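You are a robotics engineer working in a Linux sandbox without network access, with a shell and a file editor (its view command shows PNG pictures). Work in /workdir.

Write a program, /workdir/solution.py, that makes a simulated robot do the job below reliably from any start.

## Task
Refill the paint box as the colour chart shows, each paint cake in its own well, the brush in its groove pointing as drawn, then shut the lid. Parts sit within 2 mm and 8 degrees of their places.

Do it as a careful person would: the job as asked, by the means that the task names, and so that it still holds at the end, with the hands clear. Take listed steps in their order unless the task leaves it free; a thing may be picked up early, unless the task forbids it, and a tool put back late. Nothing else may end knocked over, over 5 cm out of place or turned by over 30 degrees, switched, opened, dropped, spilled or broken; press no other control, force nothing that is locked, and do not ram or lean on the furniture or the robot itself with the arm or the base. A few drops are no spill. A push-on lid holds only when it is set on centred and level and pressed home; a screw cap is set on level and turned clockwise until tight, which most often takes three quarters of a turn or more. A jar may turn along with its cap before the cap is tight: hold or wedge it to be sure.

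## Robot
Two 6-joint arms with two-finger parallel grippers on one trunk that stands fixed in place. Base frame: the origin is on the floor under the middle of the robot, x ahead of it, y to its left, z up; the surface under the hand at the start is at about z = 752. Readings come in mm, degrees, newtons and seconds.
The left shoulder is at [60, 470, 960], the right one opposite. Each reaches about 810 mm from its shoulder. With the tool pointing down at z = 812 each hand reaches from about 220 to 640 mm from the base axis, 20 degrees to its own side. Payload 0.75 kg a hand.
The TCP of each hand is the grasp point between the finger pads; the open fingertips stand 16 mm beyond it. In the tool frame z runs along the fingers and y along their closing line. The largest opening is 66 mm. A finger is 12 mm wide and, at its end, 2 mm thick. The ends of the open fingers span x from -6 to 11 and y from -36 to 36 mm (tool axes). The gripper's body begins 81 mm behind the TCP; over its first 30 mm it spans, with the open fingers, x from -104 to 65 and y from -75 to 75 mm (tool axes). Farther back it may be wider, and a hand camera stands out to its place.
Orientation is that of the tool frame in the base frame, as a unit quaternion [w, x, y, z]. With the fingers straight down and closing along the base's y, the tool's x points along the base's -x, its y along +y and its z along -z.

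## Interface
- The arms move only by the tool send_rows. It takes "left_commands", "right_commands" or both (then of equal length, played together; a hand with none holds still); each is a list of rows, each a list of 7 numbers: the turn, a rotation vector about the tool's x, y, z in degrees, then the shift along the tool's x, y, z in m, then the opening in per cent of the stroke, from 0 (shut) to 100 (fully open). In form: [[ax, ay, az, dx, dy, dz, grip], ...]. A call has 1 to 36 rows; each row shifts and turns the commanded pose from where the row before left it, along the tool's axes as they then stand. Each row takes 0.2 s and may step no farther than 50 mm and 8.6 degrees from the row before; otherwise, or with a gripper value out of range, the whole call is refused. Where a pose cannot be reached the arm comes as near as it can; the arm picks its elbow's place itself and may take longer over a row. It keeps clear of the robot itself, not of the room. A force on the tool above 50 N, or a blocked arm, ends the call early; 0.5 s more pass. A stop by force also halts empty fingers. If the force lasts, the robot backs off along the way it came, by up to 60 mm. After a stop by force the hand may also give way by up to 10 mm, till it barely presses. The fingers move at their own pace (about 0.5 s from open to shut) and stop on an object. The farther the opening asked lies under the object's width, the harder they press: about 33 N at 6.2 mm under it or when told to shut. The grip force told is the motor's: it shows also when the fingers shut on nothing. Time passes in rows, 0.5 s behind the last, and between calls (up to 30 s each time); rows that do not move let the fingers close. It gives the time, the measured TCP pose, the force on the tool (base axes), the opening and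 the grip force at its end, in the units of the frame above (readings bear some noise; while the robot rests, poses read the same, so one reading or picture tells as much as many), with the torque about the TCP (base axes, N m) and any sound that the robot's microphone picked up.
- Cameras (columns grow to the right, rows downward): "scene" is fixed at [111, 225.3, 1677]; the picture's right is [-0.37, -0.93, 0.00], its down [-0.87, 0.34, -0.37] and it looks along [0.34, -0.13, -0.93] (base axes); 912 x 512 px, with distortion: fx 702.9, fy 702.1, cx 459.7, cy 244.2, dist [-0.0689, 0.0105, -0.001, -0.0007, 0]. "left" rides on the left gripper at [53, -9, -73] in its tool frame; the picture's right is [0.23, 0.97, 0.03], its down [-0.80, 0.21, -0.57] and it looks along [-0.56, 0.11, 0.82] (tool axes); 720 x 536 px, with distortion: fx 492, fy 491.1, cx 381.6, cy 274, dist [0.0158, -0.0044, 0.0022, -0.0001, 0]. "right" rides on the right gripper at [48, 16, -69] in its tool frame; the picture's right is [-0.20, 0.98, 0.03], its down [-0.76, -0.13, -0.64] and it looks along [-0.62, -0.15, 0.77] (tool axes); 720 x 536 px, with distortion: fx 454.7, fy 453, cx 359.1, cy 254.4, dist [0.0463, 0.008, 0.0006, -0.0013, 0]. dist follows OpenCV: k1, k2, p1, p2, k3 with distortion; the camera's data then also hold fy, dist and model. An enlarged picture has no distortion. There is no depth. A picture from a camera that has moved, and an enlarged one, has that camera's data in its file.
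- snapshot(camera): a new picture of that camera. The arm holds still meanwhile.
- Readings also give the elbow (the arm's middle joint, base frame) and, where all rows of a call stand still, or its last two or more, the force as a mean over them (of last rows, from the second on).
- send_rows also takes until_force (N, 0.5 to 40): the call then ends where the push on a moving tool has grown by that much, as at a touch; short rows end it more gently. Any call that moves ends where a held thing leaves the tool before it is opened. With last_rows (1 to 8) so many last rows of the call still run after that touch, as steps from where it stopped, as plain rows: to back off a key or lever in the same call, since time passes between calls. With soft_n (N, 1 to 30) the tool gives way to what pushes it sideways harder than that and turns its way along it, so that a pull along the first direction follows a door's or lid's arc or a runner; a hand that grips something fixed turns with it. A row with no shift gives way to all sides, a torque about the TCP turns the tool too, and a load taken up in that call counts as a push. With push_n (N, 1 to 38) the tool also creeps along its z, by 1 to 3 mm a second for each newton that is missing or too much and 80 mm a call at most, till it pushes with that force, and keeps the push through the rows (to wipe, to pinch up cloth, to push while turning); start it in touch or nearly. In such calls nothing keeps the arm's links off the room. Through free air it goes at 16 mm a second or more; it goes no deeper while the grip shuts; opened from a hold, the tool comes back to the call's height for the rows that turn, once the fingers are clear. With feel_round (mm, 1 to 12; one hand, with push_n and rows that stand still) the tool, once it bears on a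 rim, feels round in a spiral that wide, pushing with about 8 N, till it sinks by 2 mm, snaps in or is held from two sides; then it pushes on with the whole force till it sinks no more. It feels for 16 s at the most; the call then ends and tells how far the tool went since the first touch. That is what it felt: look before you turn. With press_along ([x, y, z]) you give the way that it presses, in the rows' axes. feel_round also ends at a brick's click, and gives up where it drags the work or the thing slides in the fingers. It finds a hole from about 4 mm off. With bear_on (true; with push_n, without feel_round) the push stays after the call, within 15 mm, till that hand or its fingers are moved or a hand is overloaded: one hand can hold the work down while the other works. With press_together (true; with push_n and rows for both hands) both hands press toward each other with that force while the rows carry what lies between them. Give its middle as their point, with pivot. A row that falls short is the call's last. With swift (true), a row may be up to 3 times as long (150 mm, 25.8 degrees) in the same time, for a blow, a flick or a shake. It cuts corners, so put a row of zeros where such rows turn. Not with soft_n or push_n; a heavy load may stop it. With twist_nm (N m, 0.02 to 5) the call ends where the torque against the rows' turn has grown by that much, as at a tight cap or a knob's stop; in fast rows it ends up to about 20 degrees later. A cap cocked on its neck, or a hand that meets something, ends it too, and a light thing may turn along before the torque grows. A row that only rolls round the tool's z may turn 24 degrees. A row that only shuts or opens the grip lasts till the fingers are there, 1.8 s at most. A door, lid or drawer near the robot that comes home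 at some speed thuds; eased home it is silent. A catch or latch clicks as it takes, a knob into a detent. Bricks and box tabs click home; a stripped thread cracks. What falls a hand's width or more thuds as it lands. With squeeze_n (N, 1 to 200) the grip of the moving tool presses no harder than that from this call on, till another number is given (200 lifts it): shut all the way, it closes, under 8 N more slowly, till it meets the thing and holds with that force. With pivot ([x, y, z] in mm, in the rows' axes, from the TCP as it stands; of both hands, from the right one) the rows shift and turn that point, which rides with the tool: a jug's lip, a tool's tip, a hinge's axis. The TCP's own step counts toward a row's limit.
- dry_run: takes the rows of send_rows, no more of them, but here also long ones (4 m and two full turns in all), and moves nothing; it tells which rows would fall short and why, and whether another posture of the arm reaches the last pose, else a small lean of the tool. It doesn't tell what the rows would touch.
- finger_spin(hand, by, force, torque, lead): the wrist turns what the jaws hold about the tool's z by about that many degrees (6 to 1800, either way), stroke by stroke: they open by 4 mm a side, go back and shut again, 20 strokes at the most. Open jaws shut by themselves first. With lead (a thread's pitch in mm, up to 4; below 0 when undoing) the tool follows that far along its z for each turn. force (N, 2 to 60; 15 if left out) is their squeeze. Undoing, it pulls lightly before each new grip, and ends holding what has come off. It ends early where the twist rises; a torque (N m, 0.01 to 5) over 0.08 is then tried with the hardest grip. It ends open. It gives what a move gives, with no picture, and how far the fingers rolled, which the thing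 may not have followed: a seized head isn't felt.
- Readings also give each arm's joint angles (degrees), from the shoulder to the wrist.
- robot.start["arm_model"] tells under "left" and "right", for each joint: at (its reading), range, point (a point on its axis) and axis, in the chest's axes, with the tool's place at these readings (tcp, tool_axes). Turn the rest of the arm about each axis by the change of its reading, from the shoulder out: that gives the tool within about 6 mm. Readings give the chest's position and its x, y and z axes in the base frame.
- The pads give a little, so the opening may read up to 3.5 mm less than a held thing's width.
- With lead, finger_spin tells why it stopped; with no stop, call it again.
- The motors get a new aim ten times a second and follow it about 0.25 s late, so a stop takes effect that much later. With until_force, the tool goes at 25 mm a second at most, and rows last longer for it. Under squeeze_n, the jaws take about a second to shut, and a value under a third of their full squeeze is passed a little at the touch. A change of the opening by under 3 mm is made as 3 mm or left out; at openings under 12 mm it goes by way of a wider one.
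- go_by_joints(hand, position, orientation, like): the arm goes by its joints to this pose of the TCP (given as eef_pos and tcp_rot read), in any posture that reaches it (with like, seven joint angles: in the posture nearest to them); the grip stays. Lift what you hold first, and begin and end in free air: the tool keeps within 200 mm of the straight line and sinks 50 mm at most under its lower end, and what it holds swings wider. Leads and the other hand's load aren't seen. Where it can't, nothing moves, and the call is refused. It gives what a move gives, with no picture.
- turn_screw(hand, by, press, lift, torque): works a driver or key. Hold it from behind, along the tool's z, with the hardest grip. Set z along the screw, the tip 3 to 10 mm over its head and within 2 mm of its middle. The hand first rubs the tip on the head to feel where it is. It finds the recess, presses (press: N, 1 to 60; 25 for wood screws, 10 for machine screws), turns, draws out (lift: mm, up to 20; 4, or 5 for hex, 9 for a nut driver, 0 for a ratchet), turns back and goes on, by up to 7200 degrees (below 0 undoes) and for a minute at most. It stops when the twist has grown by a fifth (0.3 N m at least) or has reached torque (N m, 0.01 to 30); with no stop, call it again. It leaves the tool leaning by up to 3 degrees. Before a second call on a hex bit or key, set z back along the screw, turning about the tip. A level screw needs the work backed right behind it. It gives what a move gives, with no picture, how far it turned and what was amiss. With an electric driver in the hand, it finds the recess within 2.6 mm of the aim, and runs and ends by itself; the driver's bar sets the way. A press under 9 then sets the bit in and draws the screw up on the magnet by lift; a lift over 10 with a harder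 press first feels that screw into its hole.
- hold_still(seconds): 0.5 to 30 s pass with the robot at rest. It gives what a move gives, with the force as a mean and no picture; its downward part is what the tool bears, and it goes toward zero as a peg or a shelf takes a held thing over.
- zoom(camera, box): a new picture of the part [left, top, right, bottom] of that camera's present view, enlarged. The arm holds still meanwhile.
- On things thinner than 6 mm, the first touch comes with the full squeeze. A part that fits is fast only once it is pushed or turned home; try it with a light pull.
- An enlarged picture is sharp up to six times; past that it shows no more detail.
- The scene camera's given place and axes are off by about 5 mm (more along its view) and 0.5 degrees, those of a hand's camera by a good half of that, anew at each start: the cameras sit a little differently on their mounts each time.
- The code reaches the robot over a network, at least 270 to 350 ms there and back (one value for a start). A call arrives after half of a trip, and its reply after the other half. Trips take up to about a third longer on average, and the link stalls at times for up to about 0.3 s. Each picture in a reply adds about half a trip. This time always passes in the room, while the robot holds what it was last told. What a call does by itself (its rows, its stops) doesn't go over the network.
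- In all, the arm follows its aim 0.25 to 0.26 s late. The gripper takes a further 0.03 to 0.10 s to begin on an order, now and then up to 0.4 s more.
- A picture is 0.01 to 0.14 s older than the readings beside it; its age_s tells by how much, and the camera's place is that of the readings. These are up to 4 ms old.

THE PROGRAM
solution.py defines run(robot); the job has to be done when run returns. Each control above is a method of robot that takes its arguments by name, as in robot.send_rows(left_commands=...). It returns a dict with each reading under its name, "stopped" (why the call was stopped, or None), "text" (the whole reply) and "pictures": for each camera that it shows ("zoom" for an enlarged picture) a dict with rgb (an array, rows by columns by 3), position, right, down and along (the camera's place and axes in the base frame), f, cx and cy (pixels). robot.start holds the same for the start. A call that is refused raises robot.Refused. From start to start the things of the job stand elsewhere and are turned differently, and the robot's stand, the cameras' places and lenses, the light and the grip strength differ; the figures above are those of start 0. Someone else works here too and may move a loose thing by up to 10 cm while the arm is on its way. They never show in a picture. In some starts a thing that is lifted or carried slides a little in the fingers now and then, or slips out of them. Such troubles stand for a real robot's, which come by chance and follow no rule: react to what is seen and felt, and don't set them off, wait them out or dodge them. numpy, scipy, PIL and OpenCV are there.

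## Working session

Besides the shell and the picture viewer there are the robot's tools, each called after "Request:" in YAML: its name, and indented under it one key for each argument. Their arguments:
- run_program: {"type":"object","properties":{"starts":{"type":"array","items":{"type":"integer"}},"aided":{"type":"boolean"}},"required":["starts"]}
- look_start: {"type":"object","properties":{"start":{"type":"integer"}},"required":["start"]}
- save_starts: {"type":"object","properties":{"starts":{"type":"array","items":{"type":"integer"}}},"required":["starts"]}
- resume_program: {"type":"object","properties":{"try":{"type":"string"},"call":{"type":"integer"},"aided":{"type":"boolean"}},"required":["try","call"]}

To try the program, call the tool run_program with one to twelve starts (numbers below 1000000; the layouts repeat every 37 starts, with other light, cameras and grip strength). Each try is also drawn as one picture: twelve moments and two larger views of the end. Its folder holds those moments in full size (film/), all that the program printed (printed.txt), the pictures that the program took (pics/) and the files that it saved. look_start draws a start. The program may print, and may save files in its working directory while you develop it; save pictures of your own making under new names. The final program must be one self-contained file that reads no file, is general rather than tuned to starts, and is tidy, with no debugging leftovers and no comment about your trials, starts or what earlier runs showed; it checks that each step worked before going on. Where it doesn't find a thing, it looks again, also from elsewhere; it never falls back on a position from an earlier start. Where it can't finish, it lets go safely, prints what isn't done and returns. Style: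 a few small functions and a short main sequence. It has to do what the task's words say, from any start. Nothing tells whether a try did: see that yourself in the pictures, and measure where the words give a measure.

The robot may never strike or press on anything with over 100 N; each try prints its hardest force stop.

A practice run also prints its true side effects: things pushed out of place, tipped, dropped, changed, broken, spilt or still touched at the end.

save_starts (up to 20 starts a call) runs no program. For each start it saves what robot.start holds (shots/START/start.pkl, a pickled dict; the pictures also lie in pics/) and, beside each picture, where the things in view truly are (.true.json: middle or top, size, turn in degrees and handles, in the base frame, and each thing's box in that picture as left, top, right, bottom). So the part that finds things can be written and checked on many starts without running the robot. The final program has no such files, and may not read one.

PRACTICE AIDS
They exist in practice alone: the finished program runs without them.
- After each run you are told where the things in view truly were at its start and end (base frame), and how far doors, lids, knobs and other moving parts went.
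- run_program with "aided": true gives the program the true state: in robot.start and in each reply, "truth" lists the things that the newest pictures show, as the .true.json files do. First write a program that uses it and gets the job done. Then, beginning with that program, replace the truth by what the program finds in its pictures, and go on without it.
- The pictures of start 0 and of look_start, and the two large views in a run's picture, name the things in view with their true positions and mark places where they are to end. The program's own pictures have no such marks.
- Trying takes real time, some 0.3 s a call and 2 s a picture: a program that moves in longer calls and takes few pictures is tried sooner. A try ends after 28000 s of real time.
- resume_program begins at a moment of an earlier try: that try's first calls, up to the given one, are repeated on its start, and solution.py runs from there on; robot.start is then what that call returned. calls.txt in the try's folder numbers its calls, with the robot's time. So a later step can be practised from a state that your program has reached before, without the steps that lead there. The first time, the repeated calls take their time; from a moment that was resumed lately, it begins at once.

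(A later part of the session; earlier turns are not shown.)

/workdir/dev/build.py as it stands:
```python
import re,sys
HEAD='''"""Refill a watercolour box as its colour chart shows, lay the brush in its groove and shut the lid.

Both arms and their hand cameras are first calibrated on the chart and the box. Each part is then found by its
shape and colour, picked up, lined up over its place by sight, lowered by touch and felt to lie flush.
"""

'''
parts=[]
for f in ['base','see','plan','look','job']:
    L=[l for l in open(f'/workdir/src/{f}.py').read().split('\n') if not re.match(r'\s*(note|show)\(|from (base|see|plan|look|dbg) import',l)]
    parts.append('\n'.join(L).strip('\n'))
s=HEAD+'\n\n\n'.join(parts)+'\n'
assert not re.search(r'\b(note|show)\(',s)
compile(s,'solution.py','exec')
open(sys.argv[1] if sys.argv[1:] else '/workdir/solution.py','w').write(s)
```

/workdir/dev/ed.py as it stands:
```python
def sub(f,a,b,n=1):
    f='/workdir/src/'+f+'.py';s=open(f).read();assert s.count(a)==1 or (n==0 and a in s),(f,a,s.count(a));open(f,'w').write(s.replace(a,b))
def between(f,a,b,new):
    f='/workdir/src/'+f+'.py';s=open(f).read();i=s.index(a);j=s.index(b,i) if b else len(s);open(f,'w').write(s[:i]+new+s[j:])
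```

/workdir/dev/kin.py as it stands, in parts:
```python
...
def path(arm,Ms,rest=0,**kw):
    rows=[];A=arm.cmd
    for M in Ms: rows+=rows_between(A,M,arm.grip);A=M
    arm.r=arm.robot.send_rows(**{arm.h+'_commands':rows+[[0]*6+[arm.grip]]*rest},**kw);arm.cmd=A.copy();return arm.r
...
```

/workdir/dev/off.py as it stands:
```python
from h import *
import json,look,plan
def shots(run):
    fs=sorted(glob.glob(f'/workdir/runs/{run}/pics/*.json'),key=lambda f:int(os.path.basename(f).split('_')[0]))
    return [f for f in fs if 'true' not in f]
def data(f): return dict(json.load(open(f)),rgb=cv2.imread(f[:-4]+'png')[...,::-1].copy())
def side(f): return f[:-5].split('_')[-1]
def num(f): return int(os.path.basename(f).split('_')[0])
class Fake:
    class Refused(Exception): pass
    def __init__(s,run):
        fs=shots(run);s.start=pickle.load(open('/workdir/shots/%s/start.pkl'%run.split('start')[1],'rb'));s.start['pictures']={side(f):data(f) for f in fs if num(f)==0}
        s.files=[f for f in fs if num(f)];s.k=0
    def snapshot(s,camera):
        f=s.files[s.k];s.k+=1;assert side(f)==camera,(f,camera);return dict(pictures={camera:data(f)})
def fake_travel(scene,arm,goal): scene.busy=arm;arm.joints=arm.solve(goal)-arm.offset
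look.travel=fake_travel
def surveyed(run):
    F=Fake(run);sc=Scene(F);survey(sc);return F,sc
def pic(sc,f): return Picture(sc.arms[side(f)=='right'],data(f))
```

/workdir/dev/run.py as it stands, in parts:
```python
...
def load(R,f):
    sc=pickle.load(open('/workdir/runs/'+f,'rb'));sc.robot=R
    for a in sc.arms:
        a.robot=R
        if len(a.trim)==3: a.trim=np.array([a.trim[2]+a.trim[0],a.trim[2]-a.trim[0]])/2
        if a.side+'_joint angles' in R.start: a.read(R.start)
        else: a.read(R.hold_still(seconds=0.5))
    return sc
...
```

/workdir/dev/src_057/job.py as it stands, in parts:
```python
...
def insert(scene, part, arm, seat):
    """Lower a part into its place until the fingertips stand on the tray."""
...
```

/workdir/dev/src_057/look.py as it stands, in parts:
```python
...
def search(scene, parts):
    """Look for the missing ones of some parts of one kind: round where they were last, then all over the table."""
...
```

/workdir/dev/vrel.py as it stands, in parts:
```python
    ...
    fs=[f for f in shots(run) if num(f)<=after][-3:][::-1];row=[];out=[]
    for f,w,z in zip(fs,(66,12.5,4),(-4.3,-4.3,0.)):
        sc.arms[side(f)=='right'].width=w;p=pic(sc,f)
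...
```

```bash
cd /workdir && timeout 570 python dev/vbrush.py 057 2>&1 | tail -12
```

```text
057_start445 791: 1.1 -0.2 -0.4 m0.17 | 789: 2.0 -0.1 0.5 m0.81 | 786: 1.6 -0.5 2.1 m0.53
057_start456 856: 0.3 0.6 0.3 m0.89 | 853: 0.3 0.4 0.1 m0.57 | 848: -0.8 -0.5 -0.0 m0.33
057_start457 711: 1.0 -0.7 -0.4 m0.67 | 709: 0.4 -0.7 -0.5 m0.95 | 706: -0.1 -0.3 -1.0 m0.48
057_start458 917: 1.7 -0.3 -1.7 m0.19 | 915: 1.7 0.6 -1.6 m0.82 | 912: 1.6 0.8 -1.8 m0.38
057_start459 710: -4.4 4.3 -0.6 m0.10 | 708: 0.4 -0.8 -0.1 m0.95 | 705: -0.2 -0.9 0.5 m0.77
057_start460 682: 0.8 -1.0 0.2 m0.44 | 679: 1.0 -0.6 0.7 m0.91 | 676: 1.2 -0.7 0.7 m0.79
057_start461 775: 6.0 0.4 -2.6 m0.00 | 772: 0.4 -0.5 0.2 m0.81 | 769: 0.1 -0.3 -0.4 m0.40
057_start475 873: 0.2 -0.7 -0.3 m0.63 | 871: -0.3 -0.1 -0.4 m0.93 | 868: -0.1 0.6 0.1 m0.67
```

View /workdir/v.png

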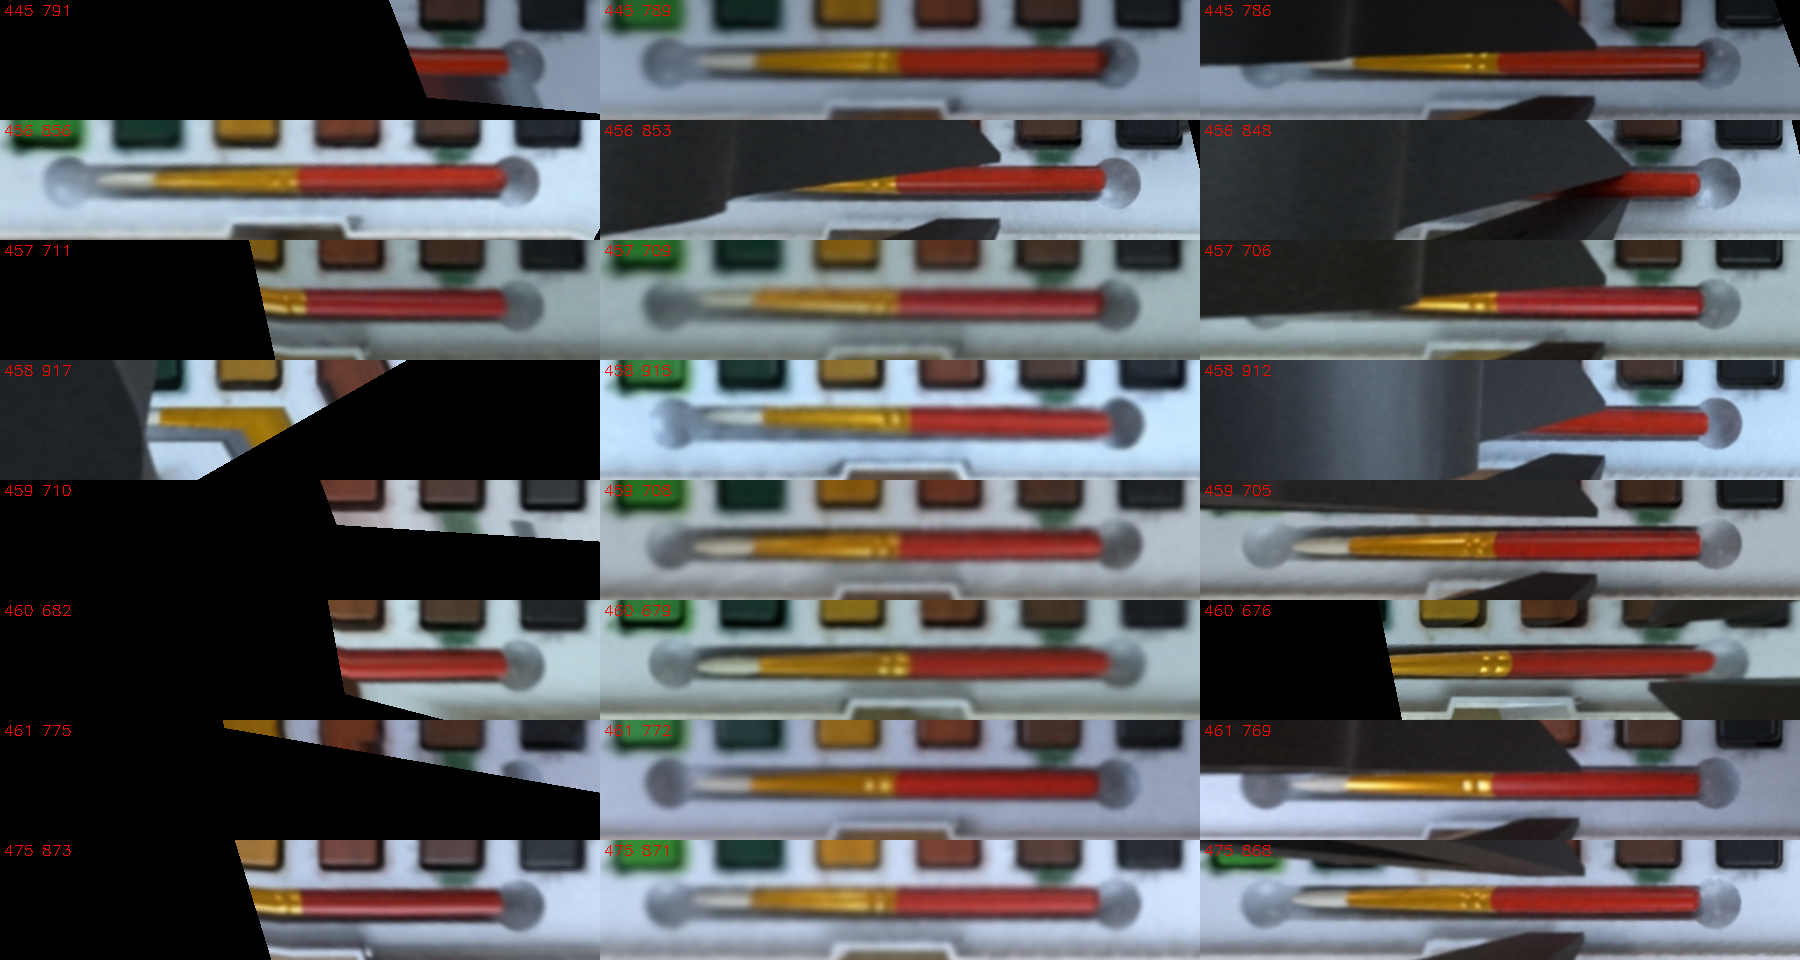

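```bash
cd /workdir && sed -i 's/(66,12.5,4)/(66,9,4)/' dev/vrel.py && timeout 570 python dev/vrel.py 057_start445:789 057_start458:915 057_start460:679 057_start456:856 057_start457:709 057_start459:708 057_start461:772 057_start475:871 2>&1 | tail -12; grep -n "" runs/057_start445/calls.txt | sed -n 700,722p | cut -c1-200
```

```text
057_start445 x 0.2 y -0.1 m0.63 | x 0.3 y 0.7 m0.47 | x 0.1 y 0.0 m0.19 box moved [-0.14 -0.71 -0.11] tool z [0.00 0.00] cam x 74
057_start458 x 1.7 y 0.2 m0.86 | x 1.6 y 0.8 m0.33 | x 1.1 y -0.6 m0.21 box moved [-0.30 -0.71 -0.28] tool z [0.19 0.00] cam x 46
057_start460 x 1.0 y -0.5 m0.90 | x 1.2 y -0.6 m0.72 | x 0.0 y 0.1 m0.21 box moved [-0.09 -0.78  0.15] tool z [ 0.38 -0.01] cam x -66
057_start456 x 0.9 y 0.6 m0.89 | x 0.2 y 0.5 m0.42 | x 0.7 y 0.7 m0.12 box moved [ 0.16 -0.31 -0.14] tool z [-0.00  0.01] cam x 67
057_start457 x 0.5 y -0.7 m0.96 | x -0.1 y -0.3 m0.31 | x 0.1 y -0.4 m0.18 box moved [ 0.68 -1.99 -0.28] tool z [ 0.00 -0.00] cam x 66
057_start459 x 0.4 y -0.8 m0.98 | x -0.2 y -0.9 m0.76 | x -0.4 y -0.1 m0.25 box moved [-0.07 -1.06  0.11] tool z [0.19 0.00] cam x 52
057_start461 x 0.5 y -0.3 m0.77 | x 0.2 y -0.0 m0.42 | x -0.1 y 0.1 m0.15 box moved [ 0.20 -0.76 -0.23] tool z [ 0.00 -0.00] cam x 76
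057_start475 x -0.2 y -0.0 m0.92 | x -0.9 y 1.1 m0.54 | x 0.6 y 0.9 m0.42 box moved [ 0.04 -0.35  0.02] tool z [0.01 0.00] cam x 66
700:700 1369.2 s send_rows
701:701 1370.3 s go_by_joints
702:702 1372.2 s send_rows
703:703 1380.5 s send_rows
704:704 1382.0 s send_rows
705:705 1382.4 s snapshot
706:706 1385.6 s send_rows
707:707 1386.0 s snapshot
708:708 1388.5 s send_rows
709:709 1390.5 s send_rows
710:710 1392.6 s send_rows
711:711 1392.9 s snapshot
712:712 1394.2 s go_by_joints
713:713 1395.3 s send_rows
714:714 1397.2 s send_rows
715:715 1399.0 s send_rows
716:716 1399.4 s snapshot
717:717 1405.9 s send_rows
718:718 1406.3 s snapshot
719:719 1409.4 s send_rows
720:720 1409.8 s snapshot
721:721 1412.3 s send_rows
722:722 1412.6 s snapshot
```

View /workdir/v.png

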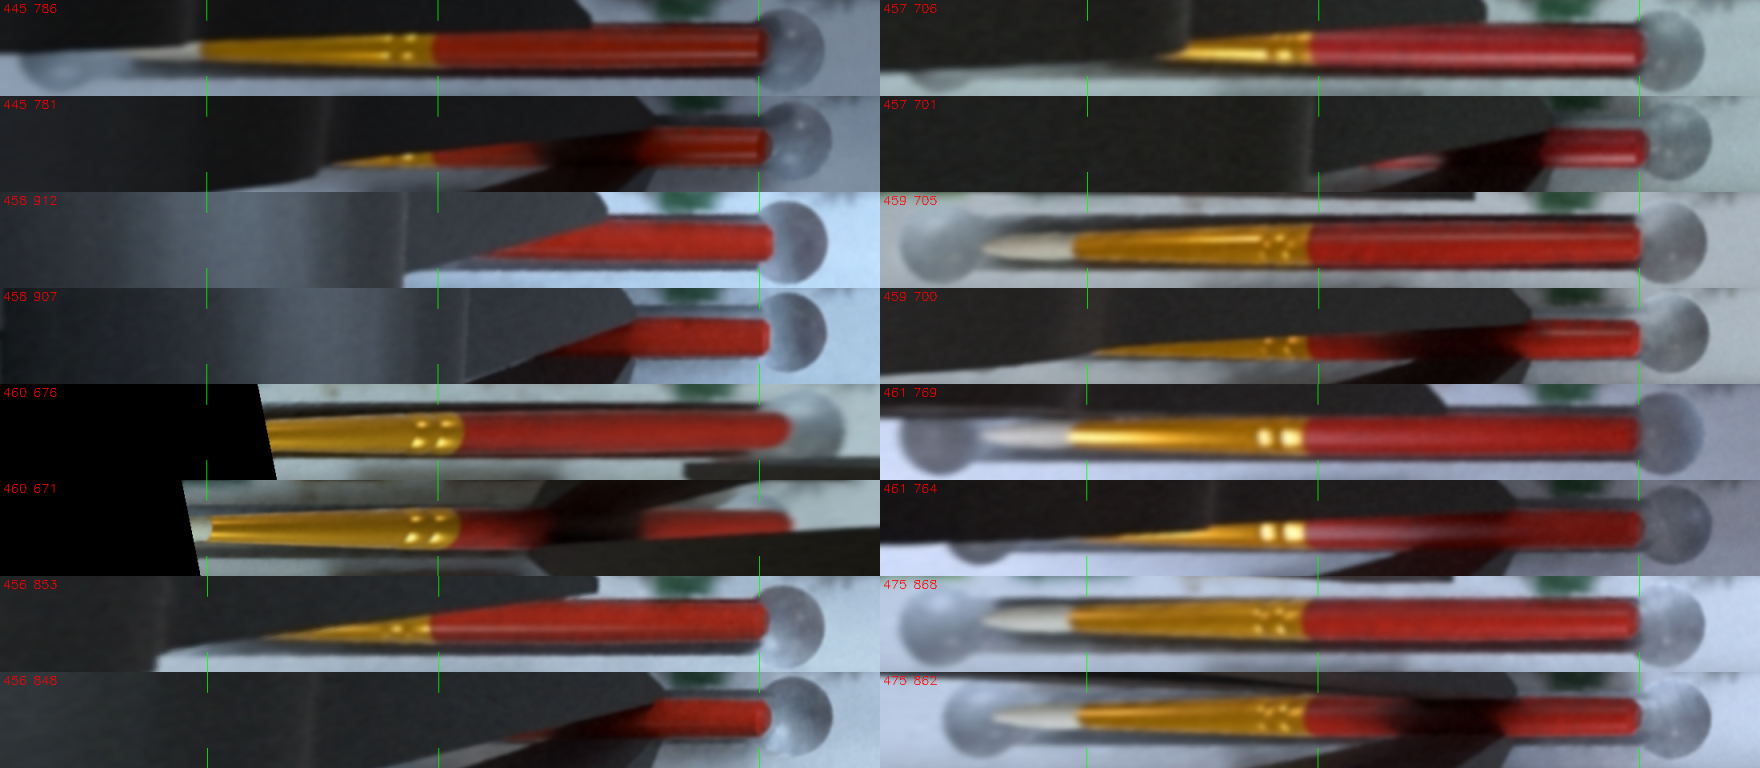

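```bash
cd /workdir && ls start0/pics pics | head -40; python -c "
import json
T=json.load(open('shots/445/pics/000_left.true.json'));print(type(T), T.keys() if isinstance(T,dict) else len(T))
L=T if isinstance(T,list) else T.get('things')
for t in L[:40]:
    if 'cake' not in t['name']: print(t)
"; ls -t t*.py | head -5; for f in t71.py t72.py t73.py; do echo == $f; head -30 $f; done
```

```text
pics:

start0/pics:
000_left.json
000_left.png
000_right.json
000_right.png
000_scene.json
000_scene.png
<class 'dict'> dict_keys(['time_s', 'things'])
{'name': 'watercolour paint box', 'centre': [348.0, 253.0, 752.0], 'size': [151.0, 96.0, 19.0], 'yaw': 26.0, 'tilt': 0, 'foot_top_z': [742.0, 761.0], 'box': [303, -11, 440, 137]}
{'name': 'pocket paintbrush', 'centre': [287.0, 490.0, 745.0], 'size': [87.0, 5.0, 5.0], 'yaw': 147.0, 'tilt': 0, 'foot_top_z': [742.0, 748.0], 'box': [620, 42, 726, 106]}
{'name': 'paint box lid', 'centre': [382.0, 183.0, 801.0], 'handles': [[391.0, 164.0, 841.0]], 'moves': 'turns', 'axis': [0.9, 0.43, 0.0], 'pivot': [369.0, 210.0, 761.0], 'now': 122.0, 'shut_open': [0.0, 122.0], 'box': [190, -12, 320, 180]}
{'name': 'colour chart', 'centre': [573.0, 259.0, 878.0], 'size': [420.0, 173.0, 265.0], 'yaw': -75.0, 'tilt': 0, 'foot_top_z': [744.0, 1011.0], 'box': [-31, 165, 521, 552]}
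t73.py
t72.py
t71.py
t70.py
t69.py
== t71.py
import sys;sys.path.insert(0,'dev')
from off import *
F,sc=surveyed('043_start377');cakes,brush=sc.parts[:-1],sc.parts[-1:]
ol=look.likely_places
def lp(*a):
    L=list(ol(*a));print('places',[p[:2,3].round().astype(int).tolist() for p in L]);return L
look.likely_places=lp
try: find_parts(sc,brush,sc.pictures);find_parts(sc,cakes,sc.pictures);search(sc,cakes)
except AssertionError as e: print(e)
ims=[];P=shift(323,-71,sc.table+3.7)
for f in F.files[:60]:
    p=pic(sc,f)
    if np.isfinite(p.colours(P,grid((-15,15),(-15,15),[0]))).all():
        im=bgr(p.flat(P,(100,100),.5));cv2.putText(im,'%d %s %.0f'%(num(f),side(f)[0],norm((p.pose-P)[:3,3])),(3,15),0,.5,(0,255,0));ims.append(im)
ims+=[0*ims[0]]*(-len(ims)%7);cv2.imwrite('v.png',np.vstack([np.hstack(ims[i:i+7]) for i in range(0,len(ims),7)]))
== t72.py
import sys;sys.path.insert(0,'dev')
from off import *
for m in(look,see,base): m.note=lambda *a:None
OUT={}
def keep(run,sc,pics):
    K=sc.parts[0];ground = shift(z=sc.table + K.size[2] / 2 - sc.chart[2, 3]) @ levelled(sc.chart);plane=ground@shift(30,-160)
    total=sum(oddness(sc,p,plane,(1100,370),STEP*sc.scale) for p in pics);t=rec.layout(int(run.split('start')[1].split('_')[0]))
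    OUT[run]=(total,sc.scale,{n:apply(inv(plane),t[n+' paint cake']['centre'])[:2] for n in N if n+' paint cake' in t});Picture.image.cache_clear()
for s in (377,370,372,373,374,375):
    F,sc=surveyed(f'043_start{s}');keep(f'043_start{s}',sc,sc.pictures)
    P=sc.pictures;sc.pictures=[]
    for a in sc.arms: a.robot=a.reply=None
    pickle.dump(sc,open(f'runs/043_start{s}/surveyed.pkl','wb'))
    if s==377: keep('043_start377_b',sc,[pic(sc,f) for f in F.files if 93<=num(f)<=113])
runs={f.split('start')[1].split('/')[0]:f for f in sorted(glob.glob('runs/*/scene_found.pkl')) if '/026' not in f}
for f in runs.values():
    run=f.split('/')[1];sc=pickle.load(open(f,'rb'));n=[int(l.split()[0]) for l in open(f'runs/{run}/log.txt') if ' survey' in l][0];pics=[]
    for k,(c,d,mv,T) in pictures(run,set(range(n+1))).items():
        a=sc.arms[c=='right'];a.width=mv[c+'_grip_width'];pics.append(Picture(a,d))
    keep(run,sc,pics)
pickle.dump(OUT,open('odd.pkl','wb'));print(len(OUT))
== t73.py
import sys;sys.path.insert(0,'dev')
from h import *
O=pickle.load(open('odd.pkl','rb'));res=[]
for run,(total,scale,T) in O.items():
    step=STEP*scale;odd=total[...,:3]/(total[...,3:]+1e-6);raw=np.array([cake_scores(odd,a) for a in Cake.angles]).max(0)
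    unrest = np.where(total[..., 3] > 0, np.minimum(norm(odd, axis=2), 0.12), 0.12)
    best=raw*(cv2.blur(1 - unrest / 0.12, (29, 29), borderType=cv2.BORDER_CONSTANT) / 0.55)
    off = np.dstack(np.meshgrid(*[(np.arange(n) - (n - 1) / 2) * step for n in best.shape[::-1]]));false=[];got={}
    for k in range(80):
        _,s,_,(x,y)=cv2.minMaxLoc(best);cv2.circle(best,(x,y),9,-1,-1);d=off[y,x,1]-160
        hit=[n for n,p in T.items() if norm(p-off[y,x])<20]
        if hit: got.setdefault(hit[0],(s,raw[y,x],k,len(false)))
        elif TABLE_EDGE<d<-35: false.append(s)
    w=min(got,key=lambda n:got[n][0]);res.append((got[w][0],'%s %d/%d %s score %.3f raw %.3f rank %d false before %d'%(run,len(got),len(T),w,*got[w]),(np.array(false)>.02).sum()))
for r in sorted(res)[:16]: print(*r[1:])
```

View /workdir/runs/056_start420/film.png

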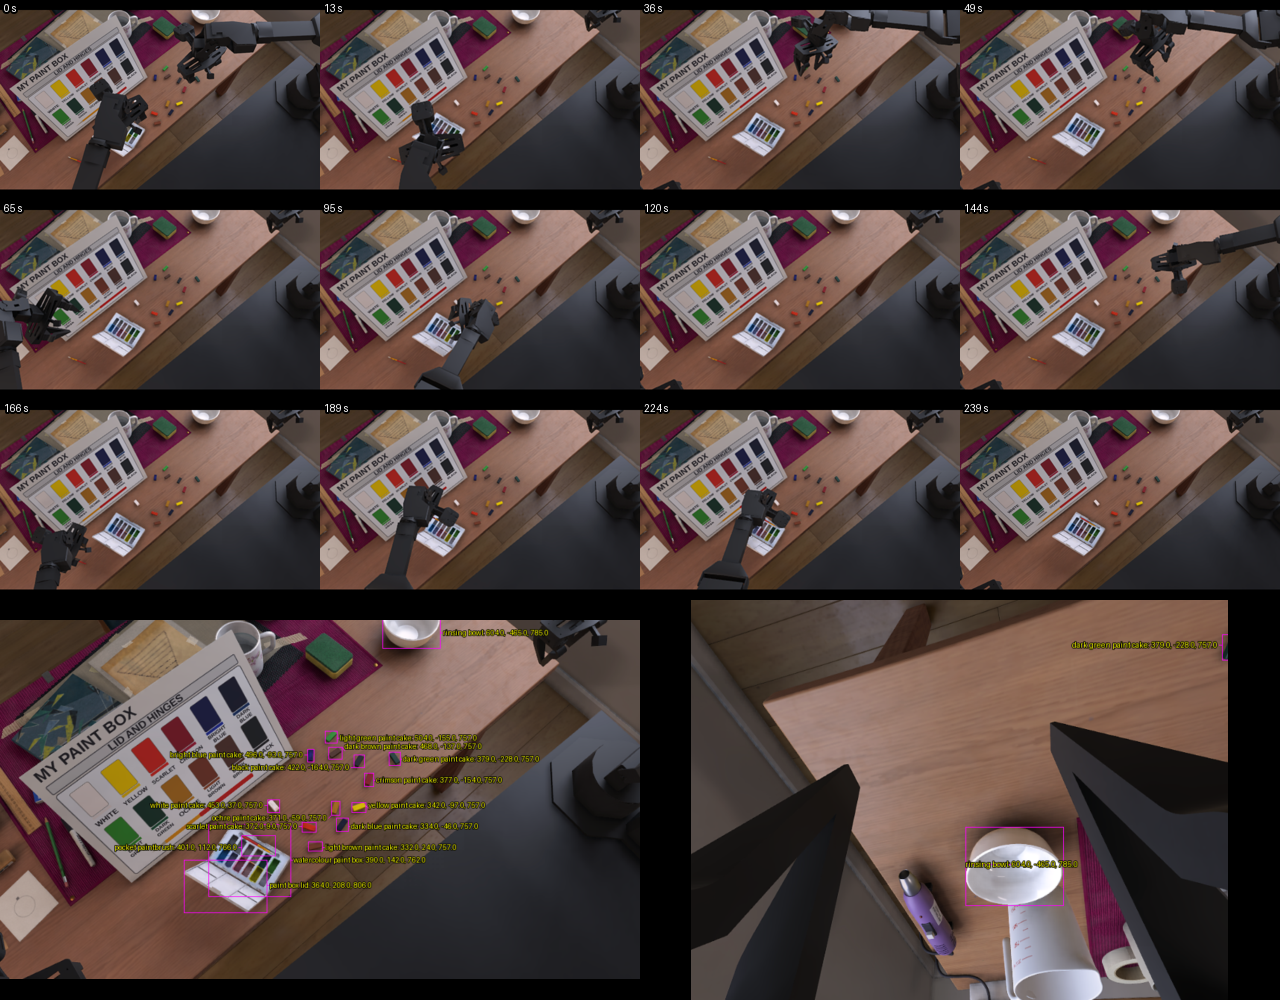

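```bash
cd /workdir && cat dev/drv_groove.py | head -30; python - <<'E'
import glob,re,numpy as np
C=[];Bs=[]
for f in sorted(glob.glob('runs/*/log.txt')):
    c=[];b=None;seen=None
    for l in open(f):
        m=re.search(r'RESULT (paint cake \d+|the brush) \[(.*?)\]',l)
        if m:
            v=np.array(m.group(2).split(),float)
            if 'cake' in m.group(1):
                if abs(v[:2]).max()<4: c.append(v)
            else: b=v
        m=re.search(r'BRUSHSEEN (.*)',l)
        if m: seen=np.array([x.split() for x in re.findall(r'\[(.*?)\]',m.group(1))],float)
    if len(c)>8: C.append(np.mean(c,0))
    if b is not None and seen is not None and len(seen): print(f[5:18],'truth-seat',b[:2],'seen',seen[:,0],'cakes',np.mean(c,0)[:2].round(1) if c else '')
print(len(C),np.mean(C,0),np.std(C,0))
E
grep -h "^GROOVE" dev/src_*/see.py
```

```text
import sys;sys.path[:0]=['/workdir/src','/workdir/dev']
from run import *
def run(robot):
    R=begin(robot);sc=Scene(R);survey(sc);b=sc.parts[-1];find_parts(sc,[b],sc.pictures);find_parts(sc,sc.parts[:-1],sc.pictures);save(sc,'found')
    off={0:-6,8:-3.5,11:3.5,20:6}[start_no()];b.seat[0,3]=off*sc.scale
    fill(sc,[b]);b.seat[0,3]=0;arm=sc.busy
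    def st(t):
        arm.opening=66;earlier=[];out=[]
        for k in range(2):
            pose=viewpoint(sc,arm,apply(sc.box,(0,-20,0)),170,earlier,slant=25);travel(sc,arm,pose);earlier.append(pose);p=arm.look();follow_box(sc,p)
            q,m,_=fit_part(b,p,sc.box@shift(z=-b.size[2]/2-1.5)@b.seat,9,.7);out.append(dbg.fmt((inv(sc.box)@q)[:3,3]/sc.scale))
        cv2.imwrite(f'g_{R.n:04d}.png',np.uint8(np.nan_to_num(p.flat(sc.box@shift(0,-37*sc.scale,-.5),np.array((130,24))*sc.scale,.15*sc.scale)))[...,::-1])
        print(t,*out,seated(R,sc,12)[:40])
    st(off)
    for way in (-np.sign(off),np.sign(off)):
        slide=sc.box[:3,0]*way*16;_,arm,pose=plan_press(sc,apply(sc.box,(12,-37.5*sc.scale,1.5)),slide);arm.opening=0
        travel(sc,arm,shift(z=20)@pose);arm.lower(shift(z=4)@pose,play=np.array([1,1,2]));arm.press();arm.press(slide=slide);arm.lift(30);st(way)
032_start13/l truth-seat [-0.07  0.37] seen [-1.1  -1.23] cakes [-0.   0.8]
032_start17/l truth-seat [ 0.43 -0.36] seen [-1.32 -0.97] cakes [-0.2  0.4]
032_start18/l truth-seat [0.2 0.4] seen [-1.06 -1.06] cakes [-0.1  0.5]
032_start20/l truth-seat [-0.24  1.3 ] seen [-1.17 -1.14] cakes [-0.3  0.5]
032_start21/l truth-seat [-0.05 -0.75] seen [-1.08 -0.61] cakes [0.  0.5]
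032_start23/l truth-seat [-0.48  0.16] seen [-1.75 -1.69] cakes [-0.1  0.4]
032_start6/lo truth-seat [-0.7   0.86] seen [-1.54 -1.54] cakes [-0.  1.]
036_start14/l truth-seat [0.22 0.09] seen [-0.84 -0.75] cakes [-0.4  1. ]
036_start16/l truth-seat [-0.6   0.35] seen [-0.47 -0.16] cakes [-0.2  0.6]
036_start27/l truth-seat [1.28 0.6 ] seen [0.51 0.47] cakes [-0.4  0.9]
036_start30/l truth-seat [0.   0.72] seen [-0.66 -0.87] cakes [-0.1  0.8]
036_start32/l truth-seat [0.76 0.34] seen [-0.82 -0.73] cakes [0.  0.9]
036_start35/l truth-seat [1.43 1.09] seen [-0.4  -0.66] cakes [0.1 0.6]
036_start36/l truth-seat [1.84 0.66] seen [0.26 0.37] cakes [-0.2  0.6]
037_start10/l truth-seat [0.01 1.16] seen [-0.86 -0.63] cakes [-0.1  0. ]
037_start47/l truth-seat [ 0.53 -0.21] seen [-0.66 -0.33] cakes [-0.   0.1]
037_start72/l truth-seat [ 0.72 -0.11] seen [-0.53 -0.25] cakes [0.  0.9]
041_start149/ truth-seat [0.56 0.06] seen [0.19 0.14] cakes [-0.1  0.9]
041_start163/ truth-seat [-1.47  1.19] seen [-1.6  -1.25] cakes [0.1 0.3]
041_start170/ truth-seat [0.32 1.18] seen [-0.39 -0.33] cakes [-0.1  0.7]
041_start174/ truth-seat [0.2  1.16] seen [-0.65 -0.73] cakes [-0.2  0.3]
041_start176/ truth-seat [-0.89  0.7 ] seen [-2.49 -2.2 ] cakes [-0.1  0.7]
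041_start181/ truth-seat [-0.94  0.23] seen [-1.54 -1.1 ] cakes [-0.4  0.7]
041_start64/l truth-seat [1.   0.11] seen [0.94 0.89] cakes [-0.5  0.6]
042_start167/ truth-seat [-1.16  0.18] seen [-1.7  -1.55] cakes 
045_start167/ truth-seat [-0.32 -0.36] seen [-1.52 -1.3 ] cakes 
048_start394/ truth-seat [0.66 1.26] seen [-0.32 -0.02] cakes [-0.1  0.8]
048_start401/ truth-seat [-0.6   0.67] seen [-1.47 -1.5 ] cakes [-0.1  0.8]
048_start404/ truth-seat [-0.18 -0.6 ] seen [-0.59 -0.93] cakes [0.3 0.5]
049_start382/ truth-seat [-0.56  0.68] seen [-0.87 -0.82] cakes [-0.1  0.6]
049_start401/ truth-seat [0.99 0.81] seen [-0.37 -0.48] cakes [-0.3  0.4]
48 [-0.10832955  0.64633112 11.24270833] [0.18325054 0.23745972 0.61171914]
GROOVE = np.array([-0.8, -37.55])
GROOVE = np.array([-0.8, -37.55])
GROOVE = np.array([-0.8, -37.55])
GROOVE = np.array([-0.8, -37.55])
GROOVE = np.array([-0.6, -37.55])
GROOVE = np.array([-0.6, -37.55])
GROOVE = np.array([-0.6, -37.55])
GROOVE = np.array([-0.6, -37.55])
GROOVE, GROOVE_DEPTH = np.array([-0.6, -37.55]), 4.3
GROOVE, GROOVE_DEPTH = np.array([-0.25, -37.55]), 4.3
GROOVE, GROOVE_DEPTH = np.array([-0.9, -37.55]), 4.3
```

```bash
cd /workdir && python - <<'E'
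import sys;sys.path.insert(0,'dev')
from ed import *
sub('see','np.array([-0.9, -37.55])','np.array([-1.4, -37.55])')
E
for r in $(ls -d runs/0[3-5]*); do [ -f $r/printed.txt ] && grep -h "Trying again\|Not done" $r/printed.txt | sed "s/cake [0-9]*/cake/; s|^|${r:5:3} |"; done | cut -c1-130 | awk '{r=$1;$1="";c[$0]++;w[$0]=w[$0]" "r} END{for(k in c)print c[k],k,"|",substr(w[k],length(w[k])>60?length(w[k])-60:1)}' | sort -rn | head -20; ls -d runs/0[3-5]* | wc -l; cat dev/drv_lodged.py | head -20
```

```text
20  Trying again: paint cake is not where it was | 7 041 041 041 043 043 043 046 046 048 052 052 052 057 057 057
19  Trying again: the brush was not gripped | 1 041 041 046 046 046 046 046 046 048 055 055 055 055 055 055
15  Trying again: paint cake was not gripped |  032 035 036 036 037 037 037 037 043 043 046 046 048 048 052
5  Not done: the lid stays open without paint cake |  032 037 043 046 048
2  Trying again: the paint box has moved |  041 052
2  Trying again: the left arm was stopped: stopped in row 1 (left hand): the held thing left the tool; the commanded pose is now |  036 041
2  Not done: the lid stays open without the brush |  036 041
1  Trying again: paint cake did not sink into its place |  032
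1  Trying again: paint cake could not be lined up |  032
1  Not done: the paint box was not found |  052
1  Not done: the lid did not click shut |  037
1  Not done: the colour chart could not be read |  046
91
import sys;sys.path[:0]=['/workdir/src','/workdir/dev']
from run import *
def run(robot):
    R=begin(robot);sc=load(R,'027_start20/scene_212.pkl');arm=sc.arms[0];arm.aim=None;arm.opening=arm.width;sc.busy=arm;arm.drift=np.zeros(2)
    pose=arm.pose;bx=sc.box[:3,0]
    def st(t): print(t,np.round((inv(sc.box)@(arm.pose-pose))[:3,3],1),np.int32(arm.reply['left_ft_force']),arm.width,seated(R,sc,9))
    arm.grip(20);arm.press();st('open');arm.grip(0,squeeze_n=25);st('pinch');show('x',arm.look());arm.lift(5);st('lift');arm.grip(18);st('open');arm.lift(14);st('up')
    arm.grip(0);arm.lower(shift(z=8)@pose);arm.press();st('p');arm.press(4,slide=4*bx);st('slide+');arm.press(4,slide=-4*bx);st('slide-');arm.press(25);st('25')
    arm.lift(20);show('x',arm.look())
```

```bash
cd /workdir && for f in $(grep -l "Not done\|left the tool" runs/0[3-5]*/printed.txt); do echo "== $f"; grep "Trying again\|Not done" $f | cut -c1-110 | uniq -c; done; python dev/build.py && cp solution.py dev/solution_058.py
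```

```text
== runs/032_start25/printed.txt
      1 Trying again: paint cake 9 did not sink into its place
      1 Not done: the lid stays open without paint cake 9
== runs/034_start20/printed.txt
== runs/036_start10/printed.txt
      1 Not done: the lid stays open without the brush
== runs/036_start36/printed.txt
      1 Trying again: the left arm was stopped: stopped in row 1 (left hand): the held thing left the tool; the comman
== runs/037_start47/printed.txt
      1 Not done: the lid did not click shut
== runs/037_start64/printed.txt
      2 Trying again: paint cake 7 was not gripped
      1 Trying again: paint cake 3 was not gripped
      1 Trying again: paint cake 4 is not where it was
      1 Trying again: paint cake 7 was not gripped
      1 Not done: the lid stays open without paint cake 9
== runs/041_start163/printed.txt
      1 Trying again: paint cake 11 is not where it was
      1 Trying again: the left arm was stopped: stopped in row 1 (left hand): the held thing left the tool; the comman
== runs/041_start167/printed.txt
      6 Trying again: the brush was not gripped
      1 Not done: the lid stays open without the brush
== runs/043_start377/printed.txt
      1 Not done: the lid stays open without paint cake 10
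== runs/046_start382/printed.txt
      1 Trying again: paint cake 7 was not gripped
      1 Not done: the lid stays open without paint cake 7
== runs/046_start404/printed.txt
      1 Not done: the colour chart could not be read
== runs/048_start382/printed.txt
      2 Trying again: paint cake 7 was not gripped
      1 Not done: the lid stays open without paint cake 7
== runs/052_start420/printed.txt
      1 Not done: the paint box was not found
```

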